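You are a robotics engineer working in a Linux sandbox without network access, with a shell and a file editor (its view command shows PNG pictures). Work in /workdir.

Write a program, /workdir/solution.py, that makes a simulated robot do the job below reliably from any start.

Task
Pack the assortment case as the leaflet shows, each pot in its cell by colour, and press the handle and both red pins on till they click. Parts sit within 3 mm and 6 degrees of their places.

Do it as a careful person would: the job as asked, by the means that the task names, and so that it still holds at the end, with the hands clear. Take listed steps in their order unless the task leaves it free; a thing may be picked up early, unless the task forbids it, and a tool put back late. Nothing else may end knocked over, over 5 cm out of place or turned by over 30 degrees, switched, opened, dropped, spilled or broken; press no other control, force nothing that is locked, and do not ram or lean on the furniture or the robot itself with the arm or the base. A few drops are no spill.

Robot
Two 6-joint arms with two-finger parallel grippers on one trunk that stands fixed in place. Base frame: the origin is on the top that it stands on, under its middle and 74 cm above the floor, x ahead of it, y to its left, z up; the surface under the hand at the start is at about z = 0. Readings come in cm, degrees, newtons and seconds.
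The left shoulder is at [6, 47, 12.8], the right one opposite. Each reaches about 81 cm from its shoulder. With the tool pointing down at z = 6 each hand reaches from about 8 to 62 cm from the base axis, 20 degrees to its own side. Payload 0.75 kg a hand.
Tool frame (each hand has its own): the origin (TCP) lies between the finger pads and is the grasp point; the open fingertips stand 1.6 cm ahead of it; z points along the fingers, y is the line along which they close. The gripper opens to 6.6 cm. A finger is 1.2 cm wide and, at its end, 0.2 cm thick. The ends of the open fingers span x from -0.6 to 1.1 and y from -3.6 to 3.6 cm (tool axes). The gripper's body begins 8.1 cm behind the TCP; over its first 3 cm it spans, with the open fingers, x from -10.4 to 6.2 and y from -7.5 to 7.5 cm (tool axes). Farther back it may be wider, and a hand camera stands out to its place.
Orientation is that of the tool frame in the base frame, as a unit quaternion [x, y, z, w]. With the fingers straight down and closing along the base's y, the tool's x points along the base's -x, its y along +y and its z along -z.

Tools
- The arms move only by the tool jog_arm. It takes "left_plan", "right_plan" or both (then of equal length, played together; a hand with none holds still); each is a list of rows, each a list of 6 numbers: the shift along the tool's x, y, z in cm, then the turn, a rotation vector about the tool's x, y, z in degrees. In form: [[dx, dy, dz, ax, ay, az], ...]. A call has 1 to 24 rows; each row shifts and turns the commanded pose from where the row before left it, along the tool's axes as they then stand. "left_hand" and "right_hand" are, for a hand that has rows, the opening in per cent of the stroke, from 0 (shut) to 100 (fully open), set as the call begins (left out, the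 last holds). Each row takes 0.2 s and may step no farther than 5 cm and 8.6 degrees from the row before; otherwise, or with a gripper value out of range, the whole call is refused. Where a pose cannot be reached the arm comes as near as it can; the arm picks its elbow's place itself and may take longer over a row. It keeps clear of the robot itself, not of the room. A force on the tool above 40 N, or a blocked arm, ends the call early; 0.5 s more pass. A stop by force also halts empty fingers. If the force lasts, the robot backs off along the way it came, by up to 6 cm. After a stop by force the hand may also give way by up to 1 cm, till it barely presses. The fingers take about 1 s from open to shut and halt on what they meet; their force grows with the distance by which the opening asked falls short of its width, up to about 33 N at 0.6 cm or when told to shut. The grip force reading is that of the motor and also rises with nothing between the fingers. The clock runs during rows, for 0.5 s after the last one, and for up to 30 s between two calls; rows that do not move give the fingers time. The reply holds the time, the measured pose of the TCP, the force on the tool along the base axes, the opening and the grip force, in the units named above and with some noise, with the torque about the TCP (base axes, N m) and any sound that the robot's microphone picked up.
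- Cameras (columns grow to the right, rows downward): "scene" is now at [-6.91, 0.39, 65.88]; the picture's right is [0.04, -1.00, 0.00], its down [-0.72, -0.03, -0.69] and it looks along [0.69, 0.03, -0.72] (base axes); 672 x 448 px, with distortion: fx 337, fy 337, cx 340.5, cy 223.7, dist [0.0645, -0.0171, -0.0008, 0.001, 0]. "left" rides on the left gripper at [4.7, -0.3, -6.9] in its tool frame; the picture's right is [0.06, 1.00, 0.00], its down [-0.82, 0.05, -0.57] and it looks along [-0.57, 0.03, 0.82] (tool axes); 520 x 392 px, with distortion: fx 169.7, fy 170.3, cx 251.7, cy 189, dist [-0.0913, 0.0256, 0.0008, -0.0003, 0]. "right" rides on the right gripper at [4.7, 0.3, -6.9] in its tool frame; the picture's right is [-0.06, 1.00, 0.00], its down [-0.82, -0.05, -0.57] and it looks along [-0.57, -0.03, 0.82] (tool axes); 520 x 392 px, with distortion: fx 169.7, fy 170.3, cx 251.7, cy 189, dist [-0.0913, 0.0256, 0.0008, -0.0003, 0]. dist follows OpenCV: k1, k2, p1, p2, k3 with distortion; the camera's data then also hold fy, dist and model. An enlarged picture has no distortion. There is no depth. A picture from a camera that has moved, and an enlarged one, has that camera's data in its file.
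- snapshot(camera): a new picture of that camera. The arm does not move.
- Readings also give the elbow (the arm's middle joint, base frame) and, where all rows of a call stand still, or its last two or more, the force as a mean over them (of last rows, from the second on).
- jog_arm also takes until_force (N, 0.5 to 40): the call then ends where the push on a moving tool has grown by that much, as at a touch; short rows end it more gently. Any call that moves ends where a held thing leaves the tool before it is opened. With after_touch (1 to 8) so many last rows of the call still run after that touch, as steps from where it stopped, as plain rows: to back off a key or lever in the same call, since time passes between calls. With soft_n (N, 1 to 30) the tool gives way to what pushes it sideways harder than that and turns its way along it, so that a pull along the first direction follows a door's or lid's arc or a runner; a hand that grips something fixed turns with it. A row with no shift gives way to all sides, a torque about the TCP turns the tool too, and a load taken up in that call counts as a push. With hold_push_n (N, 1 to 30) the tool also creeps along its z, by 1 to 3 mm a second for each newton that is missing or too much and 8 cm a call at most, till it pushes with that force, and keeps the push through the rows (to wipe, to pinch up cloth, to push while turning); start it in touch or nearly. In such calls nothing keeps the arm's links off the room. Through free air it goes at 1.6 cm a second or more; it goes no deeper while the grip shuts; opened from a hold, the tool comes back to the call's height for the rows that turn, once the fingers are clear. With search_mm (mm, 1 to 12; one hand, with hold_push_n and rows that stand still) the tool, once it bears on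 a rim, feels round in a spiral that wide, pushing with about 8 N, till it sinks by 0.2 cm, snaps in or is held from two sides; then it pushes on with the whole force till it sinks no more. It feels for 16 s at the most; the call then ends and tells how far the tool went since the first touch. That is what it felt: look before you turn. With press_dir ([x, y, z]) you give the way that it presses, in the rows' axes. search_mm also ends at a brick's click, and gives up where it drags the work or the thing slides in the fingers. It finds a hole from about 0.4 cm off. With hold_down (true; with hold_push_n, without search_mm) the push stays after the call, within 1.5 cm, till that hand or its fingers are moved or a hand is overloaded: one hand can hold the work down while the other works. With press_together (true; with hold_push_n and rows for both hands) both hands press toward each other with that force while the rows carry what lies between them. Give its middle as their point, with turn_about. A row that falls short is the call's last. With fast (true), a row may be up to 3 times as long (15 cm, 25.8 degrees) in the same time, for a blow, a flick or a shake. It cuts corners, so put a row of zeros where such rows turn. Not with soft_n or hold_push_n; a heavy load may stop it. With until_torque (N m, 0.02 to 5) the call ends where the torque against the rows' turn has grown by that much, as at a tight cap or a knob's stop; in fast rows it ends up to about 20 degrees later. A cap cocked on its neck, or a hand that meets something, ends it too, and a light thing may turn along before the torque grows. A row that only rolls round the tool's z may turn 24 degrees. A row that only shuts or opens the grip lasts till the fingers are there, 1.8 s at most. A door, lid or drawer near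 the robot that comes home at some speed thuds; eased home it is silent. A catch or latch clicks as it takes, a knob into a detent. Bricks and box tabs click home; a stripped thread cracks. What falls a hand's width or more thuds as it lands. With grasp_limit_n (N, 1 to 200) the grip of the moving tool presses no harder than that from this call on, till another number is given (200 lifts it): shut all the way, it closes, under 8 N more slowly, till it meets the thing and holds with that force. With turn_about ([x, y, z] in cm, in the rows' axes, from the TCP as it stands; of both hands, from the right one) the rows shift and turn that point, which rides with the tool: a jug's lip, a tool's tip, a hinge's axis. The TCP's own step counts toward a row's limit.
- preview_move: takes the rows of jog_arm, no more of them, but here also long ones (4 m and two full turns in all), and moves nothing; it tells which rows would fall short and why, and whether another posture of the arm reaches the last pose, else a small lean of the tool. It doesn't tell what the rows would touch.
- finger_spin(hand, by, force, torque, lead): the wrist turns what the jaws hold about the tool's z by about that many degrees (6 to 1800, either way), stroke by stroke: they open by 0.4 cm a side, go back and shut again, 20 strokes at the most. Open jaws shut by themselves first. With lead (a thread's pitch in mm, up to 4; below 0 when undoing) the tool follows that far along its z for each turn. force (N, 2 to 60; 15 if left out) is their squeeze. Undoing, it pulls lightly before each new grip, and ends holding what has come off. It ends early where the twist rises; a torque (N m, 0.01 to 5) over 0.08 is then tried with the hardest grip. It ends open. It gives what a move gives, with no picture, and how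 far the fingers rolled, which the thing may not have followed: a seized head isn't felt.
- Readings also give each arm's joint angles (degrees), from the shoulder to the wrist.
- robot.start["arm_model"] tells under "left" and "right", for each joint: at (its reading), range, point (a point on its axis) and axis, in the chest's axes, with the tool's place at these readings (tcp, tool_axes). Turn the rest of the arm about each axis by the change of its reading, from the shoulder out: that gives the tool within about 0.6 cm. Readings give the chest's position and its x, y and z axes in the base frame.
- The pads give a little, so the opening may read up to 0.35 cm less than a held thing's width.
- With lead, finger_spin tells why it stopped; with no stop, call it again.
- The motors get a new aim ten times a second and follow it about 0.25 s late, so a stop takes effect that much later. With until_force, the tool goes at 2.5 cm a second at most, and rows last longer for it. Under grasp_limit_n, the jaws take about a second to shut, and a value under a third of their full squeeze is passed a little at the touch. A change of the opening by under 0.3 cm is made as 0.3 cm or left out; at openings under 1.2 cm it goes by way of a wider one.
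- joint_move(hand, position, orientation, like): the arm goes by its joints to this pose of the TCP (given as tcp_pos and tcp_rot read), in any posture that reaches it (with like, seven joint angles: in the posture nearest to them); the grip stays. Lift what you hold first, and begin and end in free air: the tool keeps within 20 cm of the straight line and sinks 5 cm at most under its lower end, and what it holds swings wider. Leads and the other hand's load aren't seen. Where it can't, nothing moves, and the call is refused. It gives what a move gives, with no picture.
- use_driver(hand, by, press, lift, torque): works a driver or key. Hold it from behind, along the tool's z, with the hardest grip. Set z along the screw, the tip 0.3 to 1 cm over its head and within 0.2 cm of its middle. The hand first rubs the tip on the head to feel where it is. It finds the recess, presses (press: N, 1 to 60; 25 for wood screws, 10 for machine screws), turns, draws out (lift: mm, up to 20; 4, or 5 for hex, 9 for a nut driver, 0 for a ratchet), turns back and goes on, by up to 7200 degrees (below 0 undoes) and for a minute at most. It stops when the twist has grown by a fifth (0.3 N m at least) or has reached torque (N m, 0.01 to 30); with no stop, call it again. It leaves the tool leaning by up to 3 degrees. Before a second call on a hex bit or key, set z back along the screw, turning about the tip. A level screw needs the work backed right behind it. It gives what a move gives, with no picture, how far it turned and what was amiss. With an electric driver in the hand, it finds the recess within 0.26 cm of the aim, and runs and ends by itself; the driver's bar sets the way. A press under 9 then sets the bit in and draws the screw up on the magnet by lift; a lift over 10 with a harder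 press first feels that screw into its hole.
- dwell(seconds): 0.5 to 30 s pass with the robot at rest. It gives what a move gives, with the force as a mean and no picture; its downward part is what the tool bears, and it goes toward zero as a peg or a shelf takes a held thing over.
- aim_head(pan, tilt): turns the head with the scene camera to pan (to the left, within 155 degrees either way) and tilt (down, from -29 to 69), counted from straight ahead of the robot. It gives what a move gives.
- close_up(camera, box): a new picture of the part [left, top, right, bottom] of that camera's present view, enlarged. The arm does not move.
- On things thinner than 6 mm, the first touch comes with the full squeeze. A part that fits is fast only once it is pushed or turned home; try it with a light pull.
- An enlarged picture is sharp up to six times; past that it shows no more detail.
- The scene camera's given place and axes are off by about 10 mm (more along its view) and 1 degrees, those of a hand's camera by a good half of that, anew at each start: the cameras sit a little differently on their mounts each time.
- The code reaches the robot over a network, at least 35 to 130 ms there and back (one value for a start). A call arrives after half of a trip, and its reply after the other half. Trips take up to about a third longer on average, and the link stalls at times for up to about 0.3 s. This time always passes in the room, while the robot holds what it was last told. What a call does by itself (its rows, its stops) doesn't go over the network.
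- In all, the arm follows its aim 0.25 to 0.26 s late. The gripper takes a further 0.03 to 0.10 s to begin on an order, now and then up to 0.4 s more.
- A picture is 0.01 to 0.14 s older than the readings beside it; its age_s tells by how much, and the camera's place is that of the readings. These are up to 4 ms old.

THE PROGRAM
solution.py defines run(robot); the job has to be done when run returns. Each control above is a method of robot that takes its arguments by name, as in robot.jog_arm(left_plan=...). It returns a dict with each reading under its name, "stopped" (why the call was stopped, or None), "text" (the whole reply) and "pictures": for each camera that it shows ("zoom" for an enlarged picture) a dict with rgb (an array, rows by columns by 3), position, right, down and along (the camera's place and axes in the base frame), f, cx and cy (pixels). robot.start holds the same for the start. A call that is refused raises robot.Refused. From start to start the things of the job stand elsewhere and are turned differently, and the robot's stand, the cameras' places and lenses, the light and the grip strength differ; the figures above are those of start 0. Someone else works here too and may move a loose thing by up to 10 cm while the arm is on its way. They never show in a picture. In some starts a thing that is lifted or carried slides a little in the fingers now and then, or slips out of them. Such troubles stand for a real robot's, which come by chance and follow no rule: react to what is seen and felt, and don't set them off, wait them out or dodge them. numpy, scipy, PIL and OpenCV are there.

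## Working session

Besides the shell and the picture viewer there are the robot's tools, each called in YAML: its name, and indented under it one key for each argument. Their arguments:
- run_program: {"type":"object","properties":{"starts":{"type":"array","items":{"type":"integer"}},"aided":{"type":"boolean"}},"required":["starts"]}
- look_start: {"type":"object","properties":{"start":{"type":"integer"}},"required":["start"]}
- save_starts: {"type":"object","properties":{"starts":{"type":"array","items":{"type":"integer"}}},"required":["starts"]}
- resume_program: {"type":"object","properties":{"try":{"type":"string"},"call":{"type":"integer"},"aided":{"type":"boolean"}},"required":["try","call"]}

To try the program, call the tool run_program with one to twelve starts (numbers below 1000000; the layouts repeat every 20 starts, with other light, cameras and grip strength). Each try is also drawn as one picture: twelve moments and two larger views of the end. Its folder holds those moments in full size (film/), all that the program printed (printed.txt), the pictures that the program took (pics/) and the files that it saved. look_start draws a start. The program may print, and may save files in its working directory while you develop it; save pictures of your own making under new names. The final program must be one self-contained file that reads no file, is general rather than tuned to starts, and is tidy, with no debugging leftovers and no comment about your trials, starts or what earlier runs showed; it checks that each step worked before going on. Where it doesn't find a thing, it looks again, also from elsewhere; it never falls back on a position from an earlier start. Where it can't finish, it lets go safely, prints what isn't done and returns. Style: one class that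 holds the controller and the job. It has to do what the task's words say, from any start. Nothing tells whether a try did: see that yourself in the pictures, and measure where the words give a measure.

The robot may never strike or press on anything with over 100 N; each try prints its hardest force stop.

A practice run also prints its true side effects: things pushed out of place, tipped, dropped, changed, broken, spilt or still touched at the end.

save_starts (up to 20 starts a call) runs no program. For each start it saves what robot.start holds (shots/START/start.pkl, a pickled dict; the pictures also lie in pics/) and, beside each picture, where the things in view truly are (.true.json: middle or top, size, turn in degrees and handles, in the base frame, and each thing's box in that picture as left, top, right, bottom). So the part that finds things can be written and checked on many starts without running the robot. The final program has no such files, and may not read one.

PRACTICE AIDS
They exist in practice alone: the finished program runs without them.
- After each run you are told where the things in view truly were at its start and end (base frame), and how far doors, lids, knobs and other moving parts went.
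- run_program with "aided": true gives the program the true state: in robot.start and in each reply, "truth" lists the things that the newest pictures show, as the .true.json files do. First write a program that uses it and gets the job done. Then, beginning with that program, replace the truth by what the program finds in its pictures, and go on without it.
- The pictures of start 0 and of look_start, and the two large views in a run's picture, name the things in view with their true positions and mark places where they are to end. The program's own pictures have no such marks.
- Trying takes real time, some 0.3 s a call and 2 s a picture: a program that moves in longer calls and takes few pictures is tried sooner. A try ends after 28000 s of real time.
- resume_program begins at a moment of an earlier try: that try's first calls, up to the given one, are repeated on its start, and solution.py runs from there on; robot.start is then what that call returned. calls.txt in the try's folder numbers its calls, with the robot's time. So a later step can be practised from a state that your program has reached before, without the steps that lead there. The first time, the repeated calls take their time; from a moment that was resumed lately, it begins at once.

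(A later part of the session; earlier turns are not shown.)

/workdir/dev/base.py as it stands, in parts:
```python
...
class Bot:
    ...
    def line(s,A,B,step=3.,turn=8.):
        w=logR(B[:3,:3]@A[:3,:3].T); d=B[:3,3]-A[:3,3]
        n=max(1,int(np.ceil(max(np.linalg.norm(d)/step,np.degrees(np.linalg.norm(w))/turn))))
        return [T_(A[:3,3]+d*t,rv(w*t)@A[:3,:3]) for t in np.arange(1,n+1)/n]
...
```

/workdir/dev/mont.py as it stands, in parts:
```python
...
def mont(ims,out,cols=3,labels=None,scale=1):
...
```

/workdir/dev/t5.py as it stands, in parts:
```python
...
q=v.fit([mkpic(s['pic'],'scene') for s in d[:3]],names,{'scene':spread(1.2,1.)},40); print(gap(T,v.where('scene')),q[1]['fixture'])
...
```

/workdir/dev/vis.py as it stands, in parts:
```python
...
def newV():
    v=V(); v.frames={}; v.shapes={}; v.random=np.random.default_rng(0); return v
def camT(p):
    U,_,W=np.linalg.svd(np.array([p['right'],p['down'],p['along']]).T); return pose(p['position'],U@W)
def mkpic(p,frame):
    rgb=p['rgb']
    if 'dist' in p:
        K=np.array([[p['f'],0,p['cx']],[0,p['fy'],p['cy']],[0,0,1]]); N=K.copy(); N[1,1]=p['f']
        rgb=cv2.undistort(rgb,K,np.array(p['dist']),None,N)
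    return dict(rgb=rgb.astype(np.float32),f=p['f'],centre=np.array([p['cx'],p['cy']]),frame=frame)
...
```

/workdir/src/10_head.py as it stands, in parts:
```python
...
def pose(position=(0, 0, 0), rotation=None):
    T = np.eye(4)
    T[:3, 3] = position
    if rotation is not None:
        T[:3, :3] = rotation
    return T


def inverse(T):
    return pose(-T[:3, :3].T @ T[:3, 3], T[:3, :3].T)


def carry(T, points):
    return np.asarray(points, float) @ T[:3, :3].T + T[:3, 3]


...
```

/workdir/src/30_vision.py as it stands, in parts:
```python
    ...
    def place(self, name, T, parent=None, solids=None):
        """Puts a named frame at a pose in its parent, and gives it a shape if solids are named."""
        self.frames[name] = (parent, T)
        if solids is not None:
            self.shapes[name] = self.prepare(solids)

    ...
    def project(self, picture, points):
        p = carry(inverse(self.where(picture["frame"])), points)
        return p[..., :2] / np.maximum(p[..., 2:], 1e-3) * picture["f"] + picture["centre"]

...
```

View /workdir/start0/pics/000_scene.png

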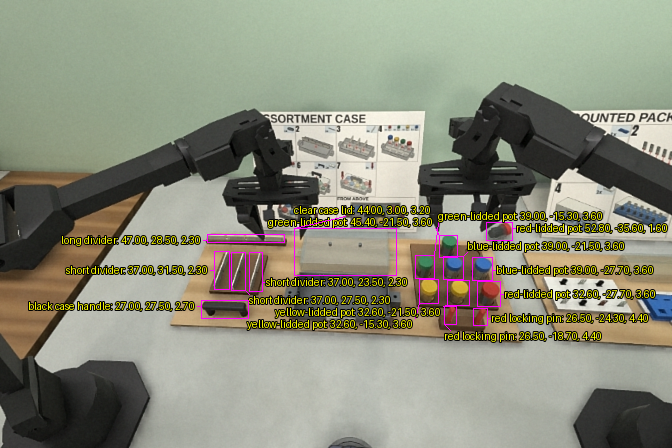

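```bash
cd /workdir; cat dev/t2.py dev/t5.py dev/t6.py dev/mont.py solution.py; python3 -c "
import pickle,json
s=pickle.load(open('shots/0/start.pkl','rb'))
print(s.keys()); print(s['arm_model']['left'])
print(open('shots/0/pics/'+[f for f in __import__('os').listdir('shots/0/pics') if 'scene' in f and 'true' in f][0]).read()[:2500])
"; ls runs/006_start3/pics | head -100
```

```text
from geom import *
v=newV(); g=dict(F)
v.place('bg',pose(),None,[box((-500,500),(-500,500),(60,61),'table'),box((-61,-60),(-500,500),(-500,500),'table')])
B={'fa':(lambda g:finger(g,-1),),'fb':(lambda g:finger(g,1),)}
def setw(w):
    v.frames['fa']=(None,pose([0,-w/2,0])); v.frames['fb']=(None,pose([0,w/2,0]))
for n in B: v.place(n,pose(),None,B[n][0](g))
items=[];pri={}
d=pickle.load(open(glob.glob('/workdir/runs/004*/data.pkl')[0],'rb'))['shots']
for i in range(20):
    s=pickle.load(open(f'/workdir/shots/{i}/start.pkl','rb'))
    for h in HANDS:
        f=f'{h}{i}'; v.place(f,MOUNT[h]); pic=mkpic(s['pictures'][h],f); setw(6.6)
        q=v.fit([pic],['fa','fb'],{f:spread(.6,.5)},40)[1]
        pri[f]=(MOUNT[h],spread(.6,.55)); items.append((pic,['fa','fb'],[f],lambda:setw(6.6)))
for k in(30,32,34,26,36):
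    s=d[k]; f=s['cam']+'0'; w=s['r'][s['cam']+'_grip_width']
    items.append((mkpic(s['pic'],f),['fa','fb'],[f],lambda w=w:setw(w)))
ims=[]
for k in (0,7,12,19,40,42):
    items[k][3](); ims.append(overlay(v,items[k][0],['fa','fb']))
mont(ims,'/tmp/a.png',3)
ba(v,items,B,g,['xa0','xb0','yi0','yo0','xa1','xb1','yi1','yo1','z0'],pri,[.3,.2,.2,.15,.1,.1,.1,.1],.3)
D=np.array([gap(pose(pri[f][0][:3,3]),pose(v.where(f)[:3,3]))[:3] for f in pri]); print(D.mean(0),D.std(0)); print(D[:4], np.linalg.norm(D,axis=1).round(1))
print(np.degrees(np.array([gap(pri[f][0],v.where(f))[3:] for f in pri]).std(0)))
ims=[]
for k in (0,7,12,19,40,42):
    items[k][3](); ims.append(overlay(v,items[k][0],['fa','fb']))
mont(ims,'/tmp/a.png',3)
pickle.dump({h:v.where(h+'0') for h in HANDS},open('/tmp/mount0.pkl','wb'))
for h in HANDS: print(MOUNT[h].round(4).tolist())
from geom import *
truth=json.load(open('/workdir/shots/3/pics/000_scene.true.json'))['things']
O=np.array([31.2,3,0]); v=newV(); B=builders(truth,O); g=dict(G)
for n,(f,T) in B.items(): v.place(n,T,None,f(g))
names=[n for n in B if n!='table' and 'lid' not in n]
D=pickle.load(open(glob.glob('/workdir/runs/006*/data.pkl')[0],'rb')); d=D['shots']
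for n,s in(('fa',-1),('fb',1)): v.place(n,pose([0,0,-50]),None,finger(F,s))
def setf(f,w):
    for n,s in(('fa',-1),('fb',1)): v.frames[n]=(f,pose([0,s*w/2,0])) if f else (None,pose([0,0,-50]))
v.place('scene',pose(-O)@camT(d[0]['pic'])); T=v.where('scene')
q=v.fit([mkpic(s['pic'],'scene') for s in d[:3]],names,{'scene':spread(1.2,1.)},40); print(gap(T,v.where('scene')),q[1]['fixture'])
for h in HANDS:
    v.place(h,pose(-O)@readT(D['start'],h)); v.place(h+'c',MOUNT[h],h); setf(h,6.6)
    q=v.fit([mkpic(D['start']['pictures'][h],h+'c')],['fa','fb'],{h+'c':spread(.6,.5)},40); print(gap(MOUNT[h],v.frames[h+'c'][1]),q[1])
out=[]
for k,s in enumerate(d):
    h=s['cam']
    if h=='scene': continue
    Tr=camT(s['pic'])@inverse(MOUNT[h]); v.place(h,pose(-O)@Tr); setf(h,s['r'][h+'_grip_width']); pic=mkpic(s['pic'],h+'c')
    r,q=v.fit([pic],names,{h:spread(.8,3.5)},80); Tt=pose(O)@v.where(h)
    m=sum(b for a,b in q.values()); fr=m/max(1,sum(b/a for a,b in q.values() if a>0))
    sd=np.sqrt(np.diag(r[h]@r[h].T))
    if s['tag']=='back' or fr<.6: print(k,s['tag'],h[0],'%.2f'%fr,m,Tt[:3,3]-Tr[:3,3],Rotation.from_matrix(Tt[:3,:3]@Tr[:3,:3].T).as_rotvec(degrees=True),(sd*[1,1,1,57,57,57]).round(2))
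    out.append(dict(k=k,h=h,tag=s['tag'],Tr=Tr,Tt=Tt,root=r[h],fr=fr,r=s['r']))
pickle.dump(dict(out=out,frames=v.frames),open('/tmp/cal3.pkl','wb'))
mont([s['pic']['rgb'] for s in d if s['cam']=='scene' and s['tag']=='fing'][:6],'/tmp/a.png',3,scale=.8)
from geom import *
from base import Kin
from scipy.optimize import least_squares
D=pickle.load(open(glob.glob('/workdir/runs/006*/data.pkl')[0],'rb'))
out=pickle.load(open('/tmp/cal3.pkl','rb'))['out']
def grav(k,q):
    T,J,P=k.fk(q,True); A=J[3:].T
    pts=[(P[2],1.,2),(P[4],1.,4),(T[:3,3]-10*T[:3,2],1.,6)]
    return np.array([[ (np.cross(A[j],p-P[j])[2]*-1 if j<n else 0) for j in range(6)] for p,m,n in pts])/30
for h in HANDS:
    k=Kin(D['start'],h); S=[o for o in out if o['h']==h and o['fr']>.55]
    for o in S: o['q']=k.ik(o['Tr'],np.radians(np.array(o['r'][h+'_joint angles'])[k.k]))[0]; o['g']=grav(k,o['q'])
    def model(x,o,use):
        dq=x[:6].copy(); 
        if 'g' in use: dq+=x[6:12]*(np.array([1,1,1.])@o['g'])
        if 's' in use: dq+=x[24:30]*np.sin(o['q']-k.at)+x[30:36]*(np.cos(o['q']-k.at)-1)
        T=k.fk(o['q']+dq)
        if 'b' in use: T=nudge(x[12:18])@T
        if 'm' in use: T=T@nudge(x[18:24])
        return T
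    for use in('','m','gm','gmb','gmbs'):
        def res(x): return np.r_[np.concatenate([np.linalg.solve(np.linalg.cholesky(o['root']@o['root'].T+np.diag([.02]*3+[.0005]*3)**2),gap(o['Tt'],model(x,o,use))) for o in S]),x/np.r_[[.05]*6,[.02]*6,[.5]*3,[.01]*3,[.3]*3,[.02]*3,[.02]*12]]
        s=least_squares(res,np.zeros(36),loss='soft_l1'); E=np.array([gap(o['Tt'],model(s.x,o,use)) for o in S])
        print(h,use,len(S),'rms',np.sqrt((E**2).mean(0))*[1,1,1,57,57,57]); x=s.x
        print('     off',np.degrees(x[:6]),'g',np.degrees(x[6:12]),'b',x[12:18]*[1,1,1,57,57,57],'m',x[18:24]*[1,1,1,57,57,57], np.degrees(x[24:]) if 's' in use else '')
import sys,pickle,numpy as np,cv2
def mont(ims,out,cols=3,labels=None,scale=1):
    h=max(i.shape[0] for i in ims); w=max(i.shape[1] for i in ims)
    rows=(len(ims)+cols-1)//cols
    M=np.zeros((h*rows,w*cols,3),np.uint8)
    for k,i in enumerate(ims):
        y,x=(k//cols)*h,(k%cols)*w
        M[y:y+i.shape[0],x:x+i.shape[1]]=i
        if labels is not None: cv2.putText(M,str(labels[k]),(x+4,y+14),0,0.5,(255,255,0),1)
    if scale!=1: M=cv2.resize(M,None,fx=scale,fy=scale,interpolation=cv2.INTER_AREA if scale<1 else cv2.INTER_CUBIC)
    cv2.imwrite(out,M[:,:,::-1])
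import sys; sys.path.insert(0,'/workdir/dev')
from base import *
def run(robot):
    b=Bot(robot); rng=np.random.default_rng(0)
    park={'left':down([18,36,22]),'right':down([18,-36,22])}
    b.go(**park)
    for x in ([230,170,350,260],[310,170,430,260],[400,170,520,260],[280,30,450,170]): b.shot('scene',x,'kit')
    def still(h): b.play({h:[b.cmd[h]]*2},'still')
    for h,s in(('left',1),('right',-1)):
        for i in range(18):
            p=[rng.uniform(22,41),3+s*rng.uniform(-6,33),rng.uniform(12,17)]
            T=down(p,rng.uniform(-100,100))
            if i>=11:
                p=[rng.uniform(22,32),3+s*rng.uniform(5,25),rng.uniform(18,20)]
                a=rng.uniform(0,6.3); T=T_(p,rv(np.radians(rng.uniform(25,45))*np.array([np.cos(a),np.sin(a),0]))@rz(rng.uniform(-60,60))@DOWN)
            b.go(**{h:T}); still(h); b.shot(h,None,'rand')
        T=down([32,3+s*5,13]); b.go(**{h:T}); q0=b.kin[h].ik(T,b.q(h))[0]
        for rep,sg in enumerate(([1,1,1,1,1,1],[-1,-1,-1,-1,-1,-1],[1,-1,1,-1,1,-1],[-1,1,-1,1,-1,1],[1,1,-1,-1,-1,1],[-1,-1,1,1,1,-1])):
            b.play({h:[b.kin[h].fk(q0-np.radians(3)*np.array(sg)*t) for t in(.5,1,1,1,.8,.6,.4,.2,0,0,0)]},'back'); b.shot(h,None,'back')
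        if h=='left':
            for yaw,tilt,gp in((0,0,100),(0,0,10),(60,0,100),(-60,0,100),(0,25,50),(90,25,100),(-45,25,100)):
                T=T_([33,6,22],ry(tilt)@rz(yaw)@DOWN); b.go(left=T); b.grip(h,gp); still(h); b.shot(h,None,'fing'); 
                c=robot.start['pictures']['scene']; d=np.array(b.last['left_tcp_pos'])-2*T[:3,2]-c['position']
                u=c['cx']+c['f']*(d@c['right'])/(d@c['along']); v=c['cy']+c['f']*(d@c['down'])/(d@c['along'])
                b.shot('scene',[int(u-45),int(v-30),int(u+45),int(v+30)],'fing')
        b.go(**{h:park[h]})
    b.save()
dict_keys(['stopped', 'text', 't', 'left_tcp_pos', 'left_tcp_rot', 'left_force', 'left_moment', 'left_grip_width', 'left_gripper_force', 'left_joint angles', 'left_elbow', 'right_tcp_pos', 'right_tcp_rot', 'right_force', 'right_moment', 'right_grip_width', 'right_gripper_force', 'right_joint angles', 'right_elbow', 'chest position', 'chest axes', 'head pan, tilt', 'pictures', 'arm_model'])
{'at': [51.39, 13.7, 0.0, 73.52, 0.04, 94.11, 51.11], 'range': [[-175.0, 175.0], [-104.0, 70.0], [0.0, 0.0], [2.0, 178.0], [-175.0, 175.0], [-105.0, 126.0], [-175.0, 175.0]], 'point': [[6.0, 47.0, -4.8], [6.0, 47.0, 0.0], [6.0, 47.0, 0.0], [14.04, 36.93, 27.74], [26.51, 21.32, 28.71], [32.74, 13.51, 29.2], [32.59, 13.7, 18.72]], 'axis': [[0.0, 0.0, -1.0], [0.7814, 0.624, 0.0], [0.0, 0.0, 0.0], [0.7814, 0.624, 0.0], [-0.6232, 0.7805, -0.0485], [0.7815, 0.624, -0.0007], [0.0149, -0.0176, 0.9997]], 'slides': [False, False, False, False, False, False, False], 'tcp': [32.45, 13.86, 9.23], 'tool_axes': [[-0.9999, 0.0041, 0.0142], [0.0044, 0.9998, 0.0176], [-0.0141, 0.0176, -0.9997]]}
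{"time_s": 0.0, "things": [{"name": "long divider", "centre": [47.0, 28.5, 2.3], "size": [19.5, 0.3, 2.4], "yaw": -90.0, "tilt": 0, "foot_top_z": [1.1, 3.5], "box": [207, 234, 284, 242]}, {"name": "short divider", "centre": [37.0, 31.5, 2.3], "size": [9.7, 0.3, 2.4], "yaw": 0.0, "tilt": 0, "foot_top_z": [1.1, 3.5], "box": [214, 251, 229, 289]}, {"name": "short divider", "centre": [37.0, 27.5, 2.3], "size": [9.7, 0.3, 2.4], "yaw": 0.0, "tilt": 0, "foot_top_z": [1.1, 3.5], "box": [231, 252, 245, 290]}, {"name": "short divider", "centre": [37.0, 23.5, 2.3], "size": [9.7, 0.3, 2.4], "yaw": 0.0, "tilt": 0, "foot_top_z": [1.1, 3.5], "box": [249, 252, 262, 291]}, {"name": "blue-lidded pot", "centre": [39.0, -21.5, 3.6], "size": [3.3, 3.3, 5.0], "yaw": -90.0, "tilt": 0, "foot_top_z": [1.1, 6.1], "box": [443, 256, 463, 279]}, {"name": "yellow-lidded pot", "centre": [32.6, -15.3, 3.6], "size": [3.3, 3.3, 5.0], "yaw": -90.0, "tilt": 0, "foot_top_z": [1.1, 6.1], "box": [419, 279, 438, 303]}, {"name": "green-lidded pot", "centre": [45.4, -21.5, 3.6], "size": [3.3, 3.3, 5.0], "yaw": -90.0, "tilt": 0, "foot_top_z": [1.1, 6.1], "box": [439, 235, 457, 257]}, {"name": "red-lidded pot", "centre": [32.6, -27.7, 3.6], "size": [3.3, 3.3, 5.0], "yaw": -90.0, "tilt": 0, "foot_top_z": [1.1, 6.1], "box": [477, 281, 500, 306]}, {"name": "red-lidded pot", "centre": [52.8, -35.6, 1.6], "size": [3.3, 3.3, 5.0], "yaw": -156.0, "tilt": 88, "foot_top_z": [-0.4, 3.7], "box": [486, 222, 512, 240]}, {"name": "blue-lidded pot", "centre": [39.0, -27.7, 3.6], "size": [3.3, 3.3, 5.0], "yaw": -90.0, "tilt": 0, "foot_top_z": [1.1, 6.1], "box": [472, 257, 492, 280]}, {"name": "yellow-lidded pot", "centre": [32.6, -21.5, 3.6], "size": [3.3, 3.3, 5.0], "yaw": -90.0, "tilt": 0, "foot_top_z": [1.1, 6.1], "box": [447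, 280, 469, 304]}, {"name": "green-lidded pot", "centre": [39.0, -15.3, 3.6], "size": [3.3, 3.3, 5.0], "yaw": -90.0, "tilt": 0, "foot_top_z": [1.1, 6.1], "box": [415, 255, 434, 278]}, {"name": "clear case lid", "centre": [44.0, 3.0, 3.2], "size": [25.0, 11.1, 4.5], "yaw": -90.0, "tilt": 0, "foot_top_z": [0.9, 5.4], "box": [294, 228, 396, 275]}, {"name": "black case handle", "centre": [27.0, 27.5, 2.7], "size": [9.0, 1.6, 3.6], "yaw": -90.0, "tilt": 0, "foot_top_z": [0.9, 4.5], "box": [201, 300, 248, 318]}, {"name": "red locking pin", "centre": [26.5, -18.7, 4.4], "size": [1.5, 1.5, 6.4], "yaw": -90.0, "tilt": 0, "foot_top_z": [1.2, 7.6], "box": [444, 306, 456, 324]}, {"name": "red locking pi
000_left.json
000_left.png
000_right.json
000_right.png
000_scene.json
000_scene.png
002_zoom.json
002_zoom.png
003_zoom.json
003_zoom.png
004_zoom.json
004_zoom.png
005_zoom.json
005_zoom.png
009_left.json
009_left.png
013_left.json
013_left.png
017_left.json
017_left.png
021_left.json
021_left.png
024_left.json
024_left.png
028_left.json
028_left.png
031_left.json
031_left.png
035_left.json
035_left.png
038_left.json
038_left.png
042_left.json
042_left.png
045_left.json
045_left.png
049_left.json
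049_left.png
052_left.json
052_left.png
056_left.json
056_left.png
059_left.json
059_left.png
063_left.json
063_left.png
066_left.json
066_left.png
070_left.json
070_left.png
074_left.json
074_left.png
076_left.json
076_left.png
079_left.json
079_left.png
081_left.json
081_left.png
084_left.json
084_left.png
086_left.json
086_left.png
091_left.json
091_left.png
092_zoom.json
092_zoom.png
096_left.json
096_left.png
097_zoom.json
097_zoom.png
102_left.json
102_left.png
103_zoom.json
103_zoom.png
108_left.json
108_left.png
109_zoom.json
109_zoom.png
114_left.json
114_left.png
115_zoom.json
115_zoom.png
120_left.json
120_left.png
121_zoom.json
121_zoom.png
125_left.json
125_left.png
126_zoom.json
126_zoom.png
132_right.json
132_right.png
135_right.json
135_right.png
138_right.json
138_right.png
142_right.json
142_right.png
145_right.json
145_right.png
```

```bash
cd /workdir/dev; python3 - <<'E'
from geom import *
D=pickle.load(open(glob.glob('/workdir/runs/006*/data.pkl')[0],'rb')); d=D['shots']
mont([s['pic']['rgb'] for s in d if s['cam']=='scene' and s['tag']=='fing'][:6],'/tmp/a.png',3,scale=.75)
mont([s['pic']['rgb'] for s in d if s['cam']=='left' and s['tag']=='fing'][:2],'/tmp/b.png',2,scale=1.3)
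E
ls /workdir/runs/002_start0/pics/*.png
```

```text
/workdir/runs/002_start0/pics/000_left.png
/workdir/runs/002_start0/pics/000_right.png
/workdir/runs/002_start0/pics/000_scene.png
/workdir/runs/002_start0/pics/002_scene.png
/workdir/runs/002_start0/pics/003_zoom.png
/workdir/runs/002_start0/pics/004_zoom.png
/workdir/runs/002_start0/pics/005_zoom.png
/workdir/runs/002_start0/pics/006_zoom.png
/workdir/runs/002_start0/pics/007_zoom.png
/workdir/runs/002_start0/pics/008_zoom.png
/workdir/runs/002_start0/pics/009_zoom.png
/workdir/runs/002_start0/pics/010_zoom.png
/workdir/runs/002_start0/pics/011_zoom.png
/workdir/runs/002_start0/pics/012_zoom.png
/workdir/runs/002_start0/pics/013_zoom.png
/workdir/runs/002_start0/pics/014_zoom.png
/workdir/runs/002_start0/pics/015_zoom.png
/workdir/runs/002_start0/pics/016_zoom.png
```

View /tmp/a.png

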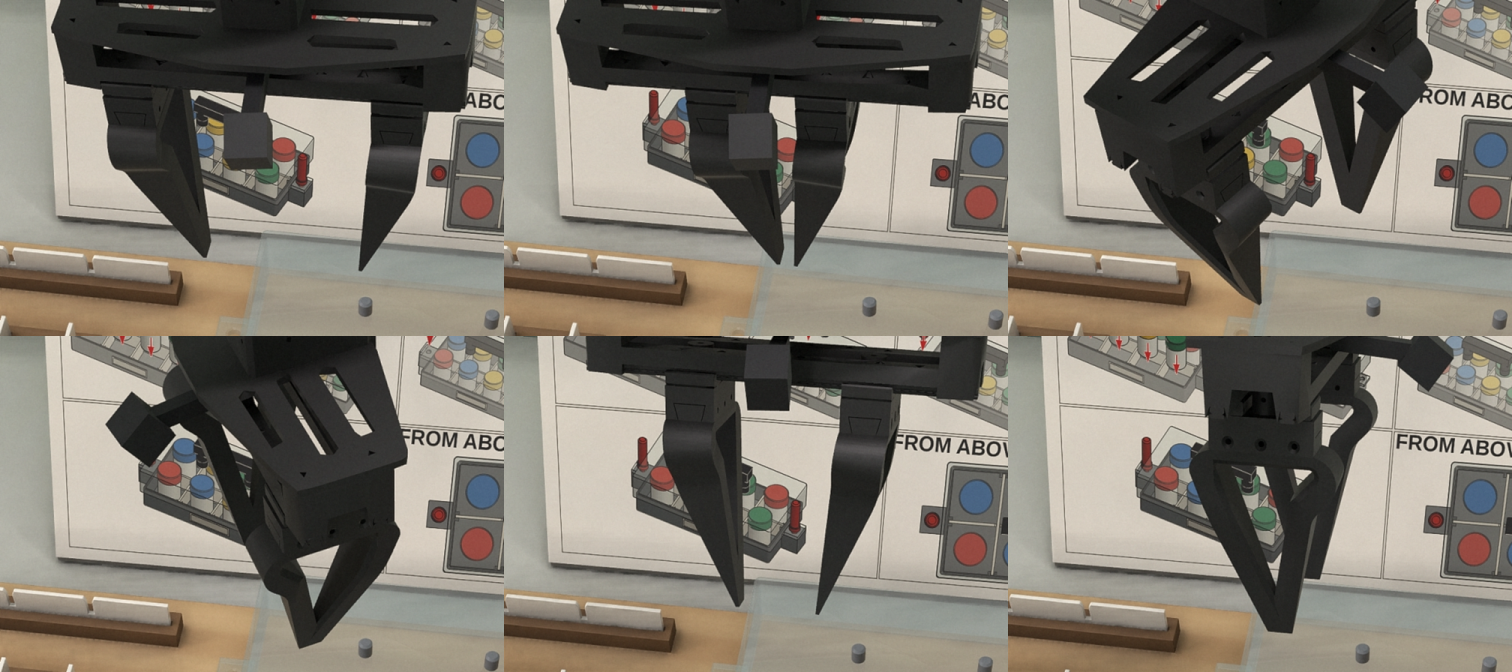

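View /tmp/b.png

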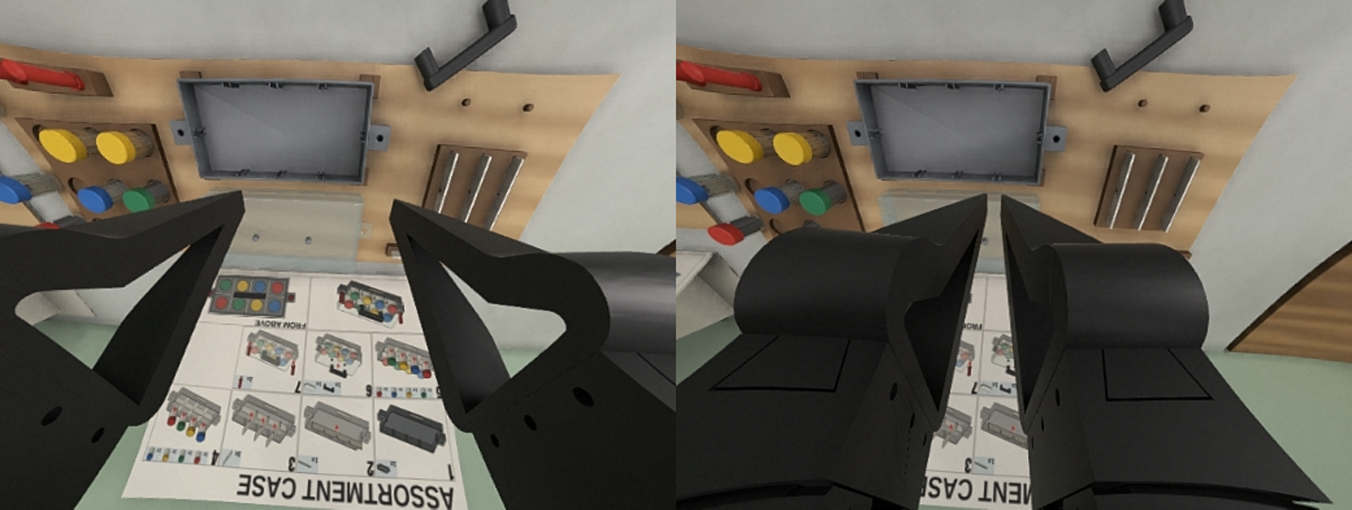

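```bash
cd /workdir/dev; ls /tmp/cal3.pkl || python3 t5.py >/dev/null; cat > t7.py <<'E'
from geom import *
D=pickle.load(open(glob.glob('/workdir/runs/006*/data.pkl')[0],'rb')); d=D['shots']
C=pickle.load(open('/tmp/cal3.pkl','rb')); O=np.array([31.2,3,0])
S_=pose(O)@C['frames']['scene'][1]
views=[]
for o in C['out']:
    if o['tag']=='fing':
        p=d[o['k']+1]['pic']; views.append((p,inverse(S_)@o['Tt'],o['r']['left_grip_width'],o['fr']))
print([round(v[3],2) for v in views])
# carve the fingers in their own frame
xs=np.arange(-5,7,.05); ys=np.arange(-1,5,.05); zs=np.arange(-10,2.5,.05)
P=np.stack(np.meshgrid(xs,ys,zs,indexing='ij'),-1).astype(np.float32)
keep=np.ones(P.shape[:3],bool)
for p,T,w,fr in views:
    if fr<.5: continue
    dark=cv2.GaussianBlur(p['rgb'].astype(np.float32).max(2),(3,3),0)<95
    for s in(1,-1):
        Q=P*[1,s,1]+[0,s*w/2,0]; c=Q@T[:3,:3].T+T[:3,3]
        u=(c[...,0]/c[...,2]*p['f']+p['cx']).round().astype(int); v=(c[...,1]/c[...,2]*p['f']+p['cy']).round().astype(int)
        ins=(u>=0)&(u<672)&(v>=0)&(v<448); dk=cv2.dilate(dark.astype(np.uint8),np.ones((3,3),np.uint8))>0
        keep&=~ins|dk[v.clip(0,447),u.clip(0,671)]
for z in (1.7,1.5,1.3,1,.5,0,-.5,-1,-2,-3,-4,-5,-6,-7):
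    k=keep[:,:,np.abs(zs-z).argmin()]
    if k.any(): print(z,'x',xs[k.any(1)][[0,-1]],'y',ys[k.any(0)][[0,-1]])
ims=[]
for p,T,w,fr in views:
    im=p['rgb'].copy()
    def L(a,b,col):
        c=carry(T,[a,b]); q=(c[:,:2]/c[:,2:]*p['f']+[p['cx'],p['cy']]).round().astype(int); cv2.line(im,tuple(map(int,q[0])),tuple(map(int,q[1])),col,1)
    for s in(1,-1):
        for z in range(-8,2,2):
            L([-3,s*w/2,z],[3,s*w/2,z],(0,255,255)); L([0,s*w/2,z],[0,s*(w/2+3),z],(255,255,0))
        L([0,s*w/2,-8],[0,s*w/2,1.6],(255,0,255))
    ims.append(im)
mont([ims[i] for i in(0,4,5,2)],'/tmp/a.png',2)
E
python3 t7.py
```

```text
/tmp/cal3.pkl
[np.float64(0.77), np.float64(0.78), np.float64(0.64), np.float64(0.83), np.float64(0.67), np.float64(0.73), np.float64(0.81)]
1.5 x [-0.25  0.8 ] y [-0.05  0.25]
1.3 x [-0.35  0.85] y [-0.05  0.35]
1 x [-0.5  0.9] y [-0.05  0.5 ]
0.5 x [-0.75  1.  ] y [0.05 0.75]
0 x [-1.   1.1] y [0.05 0.95]
-0.5 x [-1.4  1.2] y [0.1  1.15]
-1 x [-1.45  1.3 ] y [0.15 1.4 ]
-2 x [-1.95  1.5 ] y [0.15 1.85]
-3 x [-3.3   1.75] y [0.3 2.3]
-4 x [-3.1   2.05] y [0.4  2.55]
-5 x [-3.05  2.7 ] y [0.35 2.8 ]
-6 x [-2.75  2.55] y [-0.6  2.9]
-7 x [-2.95  1.9 ] y [-1.    4.15]
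```

View /tmp/a.png

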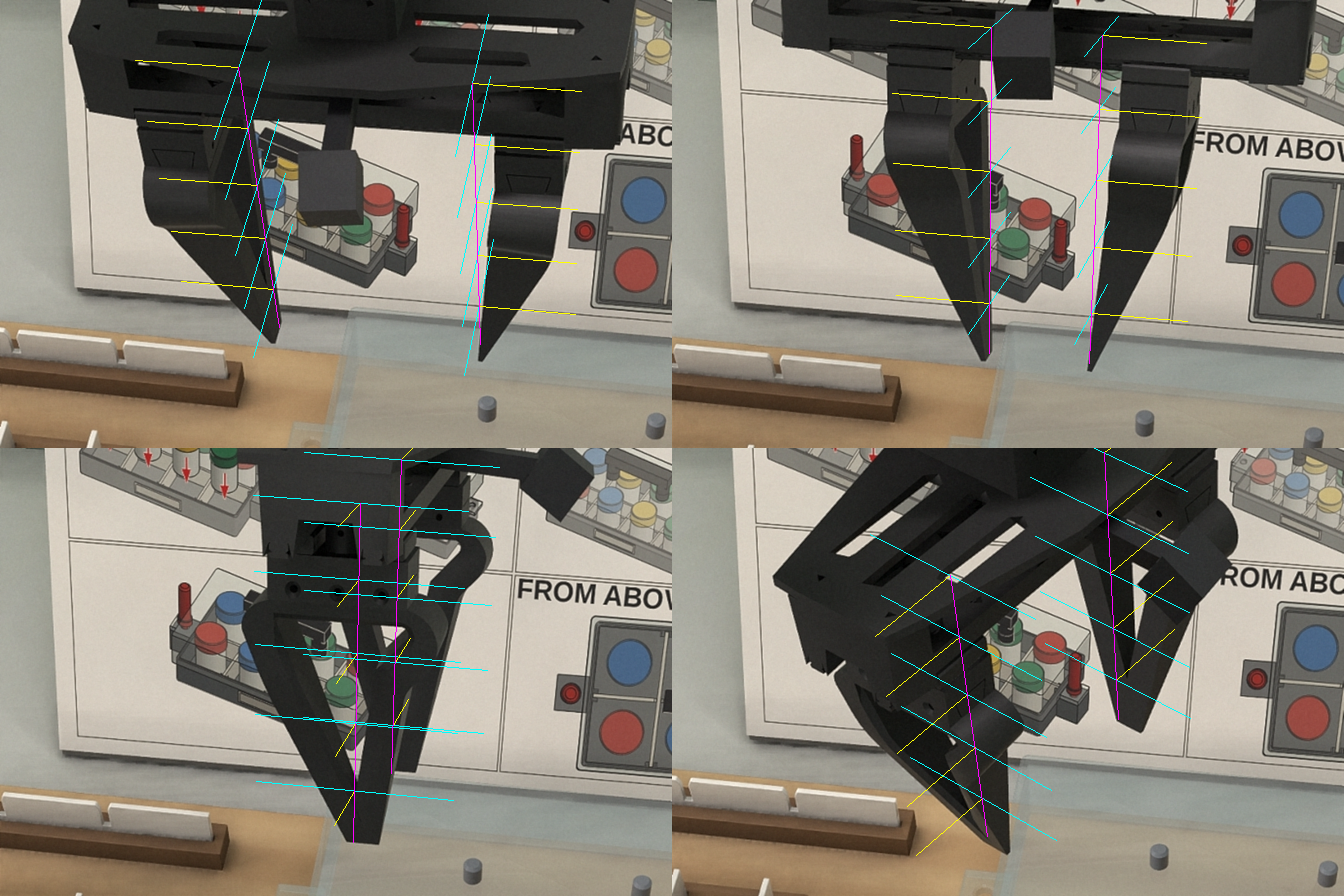

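```bash
cd /workdir; python3 - <<'E'
import json,pickle,numpy as np
for i in range(20):
    t=json.load(open(f'shots/{i}/pics/000_scene.true.json'))['things']; s=pickle.load(open(f'shots/{i}/start.pkl','rb'))
    c=[x['centre'] for x in t if x['name']=='assortment case']; l=[x['centre'] for x in t if x['name']=='long divider']
    print(i,c,l,s['head pan, tilt'],np.round(s['pictures']['scene']['position'],0),round(s['pictures']['scene']['f']),s['arm_model']['right']['point'][1],s['chest position'])
E
```

```text
0 [] [[47.0, 28.5, 2.3]] [2.5, 46.0] [-7.  0. 66.] 337 [6.0, -47.0, 0.0] [0.02, -0.01, 12.8]
1 [] [[47.0, 28.5, 2.3]] [10.0, 58.3] [-8.  1. 64.] 270 [6.0, -47.0, 0.0] [-0.01, -0.0, 12.8]
2 [] [[42.0, 28.5, 2.3]] [11.0, 56.8] [-8.  1. 64.] 260 [6.0, -47.0, 0.0] [0.0, -0.0, 12.78]
3 [] [[47.0, 28.5, 2.3]] [7.6, 62.1] [-9.  1. 64.] 243 [6.0, -47.0, 0.0] [-0.01, -0.01, 12.79]
4 [] [[42.0, 23.5, 2.3]] [-16.1, 66.4] [-10.  -2.  63.] 245 [6.0, -47.0, 0.0] [0.01, -0.02, 12.8]
5 [] [[47.0, 28.5, 2.3]] [-0.3, 56.7] [-8. -0. 64.] 304 [6.0, -47.0, 0.0] [0.01, -0.0, 12.8]
6 [] [[47.0, 28.5, 2.3]] [7.3, 49.0] [-7.  1. 65.] 281 [6.0, -47.0, 0.0] [-0.02, -0.0, 12.78]
7 [] [[47.0, 18.5, 2.3]] [-5.9, 63.5] [-9. -1. 63.] 332 [6.0, -47.0, 0.0] [0.01, -0.01, 12.79]
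8 [] [[47.0, 33.5, 2.3]] [12.2, 47.0] [-7.  2. 66.] 331 [6.0, -47.0, 0.0] [0.01, -0.02, 12.8]
9 [] [[42.0, 33.5, 2.3]] [11.4, 62.2] [-9.  1. 64.] 245 [6.0, -47.0, 0.0] [-0.01, 0.01, 12.81]
10 [] [[47.0, 28.5, 2.3]] [-6.6, 52.5] [-8. -1. 65.] 247 [6.0, -47.0, 0.0] [-0.0, 0.01, 12.81]
11 [] [[47.0, 28.5, 2.3]] [-3.8, 55.5] [-8. -1. 64.] 296 [6.0, -47.0, 0.0] [0.0, -0.01, 12.81]
12 [] [[47.0, 38.5, 2.3]] [8.6, 45.5] [-7.  1. 66.] 244 [6.0, -47.0, 0.0] [0.0, -0.0, 12.79]
13 [] [[47.0, 28.5, 2.3]] [-0.5, 50.6] [-7. -0. 65.] 328 [6.0, -47.0, 0.0] [0.01, -0.01, 12.79]
14 [] [[42.0, 28.5, 2.3]] [-4.0, 57.3] [-8. -1. 64.] 272 [6.0, -47.0, 0.0] [0.0, -0.01, 12.82]
15 [] [[47.0, 28.5, 2.3]] [-3.9, 56.4] [-8. -1. 64.] 307 [6.0, -47.0, 0.0] [0.0, 0.01, 12.81]
16 [] [[47.0, 28.5, 2.3]] [-5.4, 61.7] [-9. -1. 64.] 293 [6.0, -47.0, 0.0] [0.01, -0.01, 12.8]
17 [] [[47.0, 28.5, 2.3]] [7.9, 45.6] [-7.  1. 66.] 281 [6.0, -47.0, 0.0] [-0.02, -0.0, 12.81]
18 [] [[47.0, 28.5, 2.3]] [10.5, 47.5] [-7.  2. 66.] 247 [6.0, -47.0, 0.0] [-0.01, 0.01, 12.78]
19 [] [[47.0, 28.5, 2.3]] [9.8, 47.1] [-7.  2. 66.] 311 [6.0, -47.0, 0.0] [0.0, -0.02, 12.79]
```

```bash
cd /workdir/dev; cat > t8.py <<'E'
from geom import *
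ims=[]
for i in range(20):
    s=pickle.load(open(f'/workdir/shots/{i}/start.pkl','rb')); t=json.load(open(f'/workdir/shots/{i}/pics/000_scene.true.json'))['things']
    O=np.array([x['centre'] for x in t if x['name']=='long divider'][0])-[15.8,25.5,2.3]
    v=newV(); v.place('s',pose(-O)@camT(s['pictures']['scene'])); pic=mkpic(s['pictures']['scene'],'s')
    xs=np.arange(45,-25,-1/2.6); ys=np.arange(62,-80,-1/2.6)
    P=np.stack([*np.meshgrid(xs,ys,indexing='ij'),np.full((len(xs),len(ys)),.9)],-1)
    ims.append(cv2.remap(pic['rgb'],v.project(pic,P).astype(np.float32),None,1).astype(np.uint8))
mont(ims,'/tmp/a.png',4,labels=list(range(20)))
E
python3 t8.py
```

```text
(no output)
```

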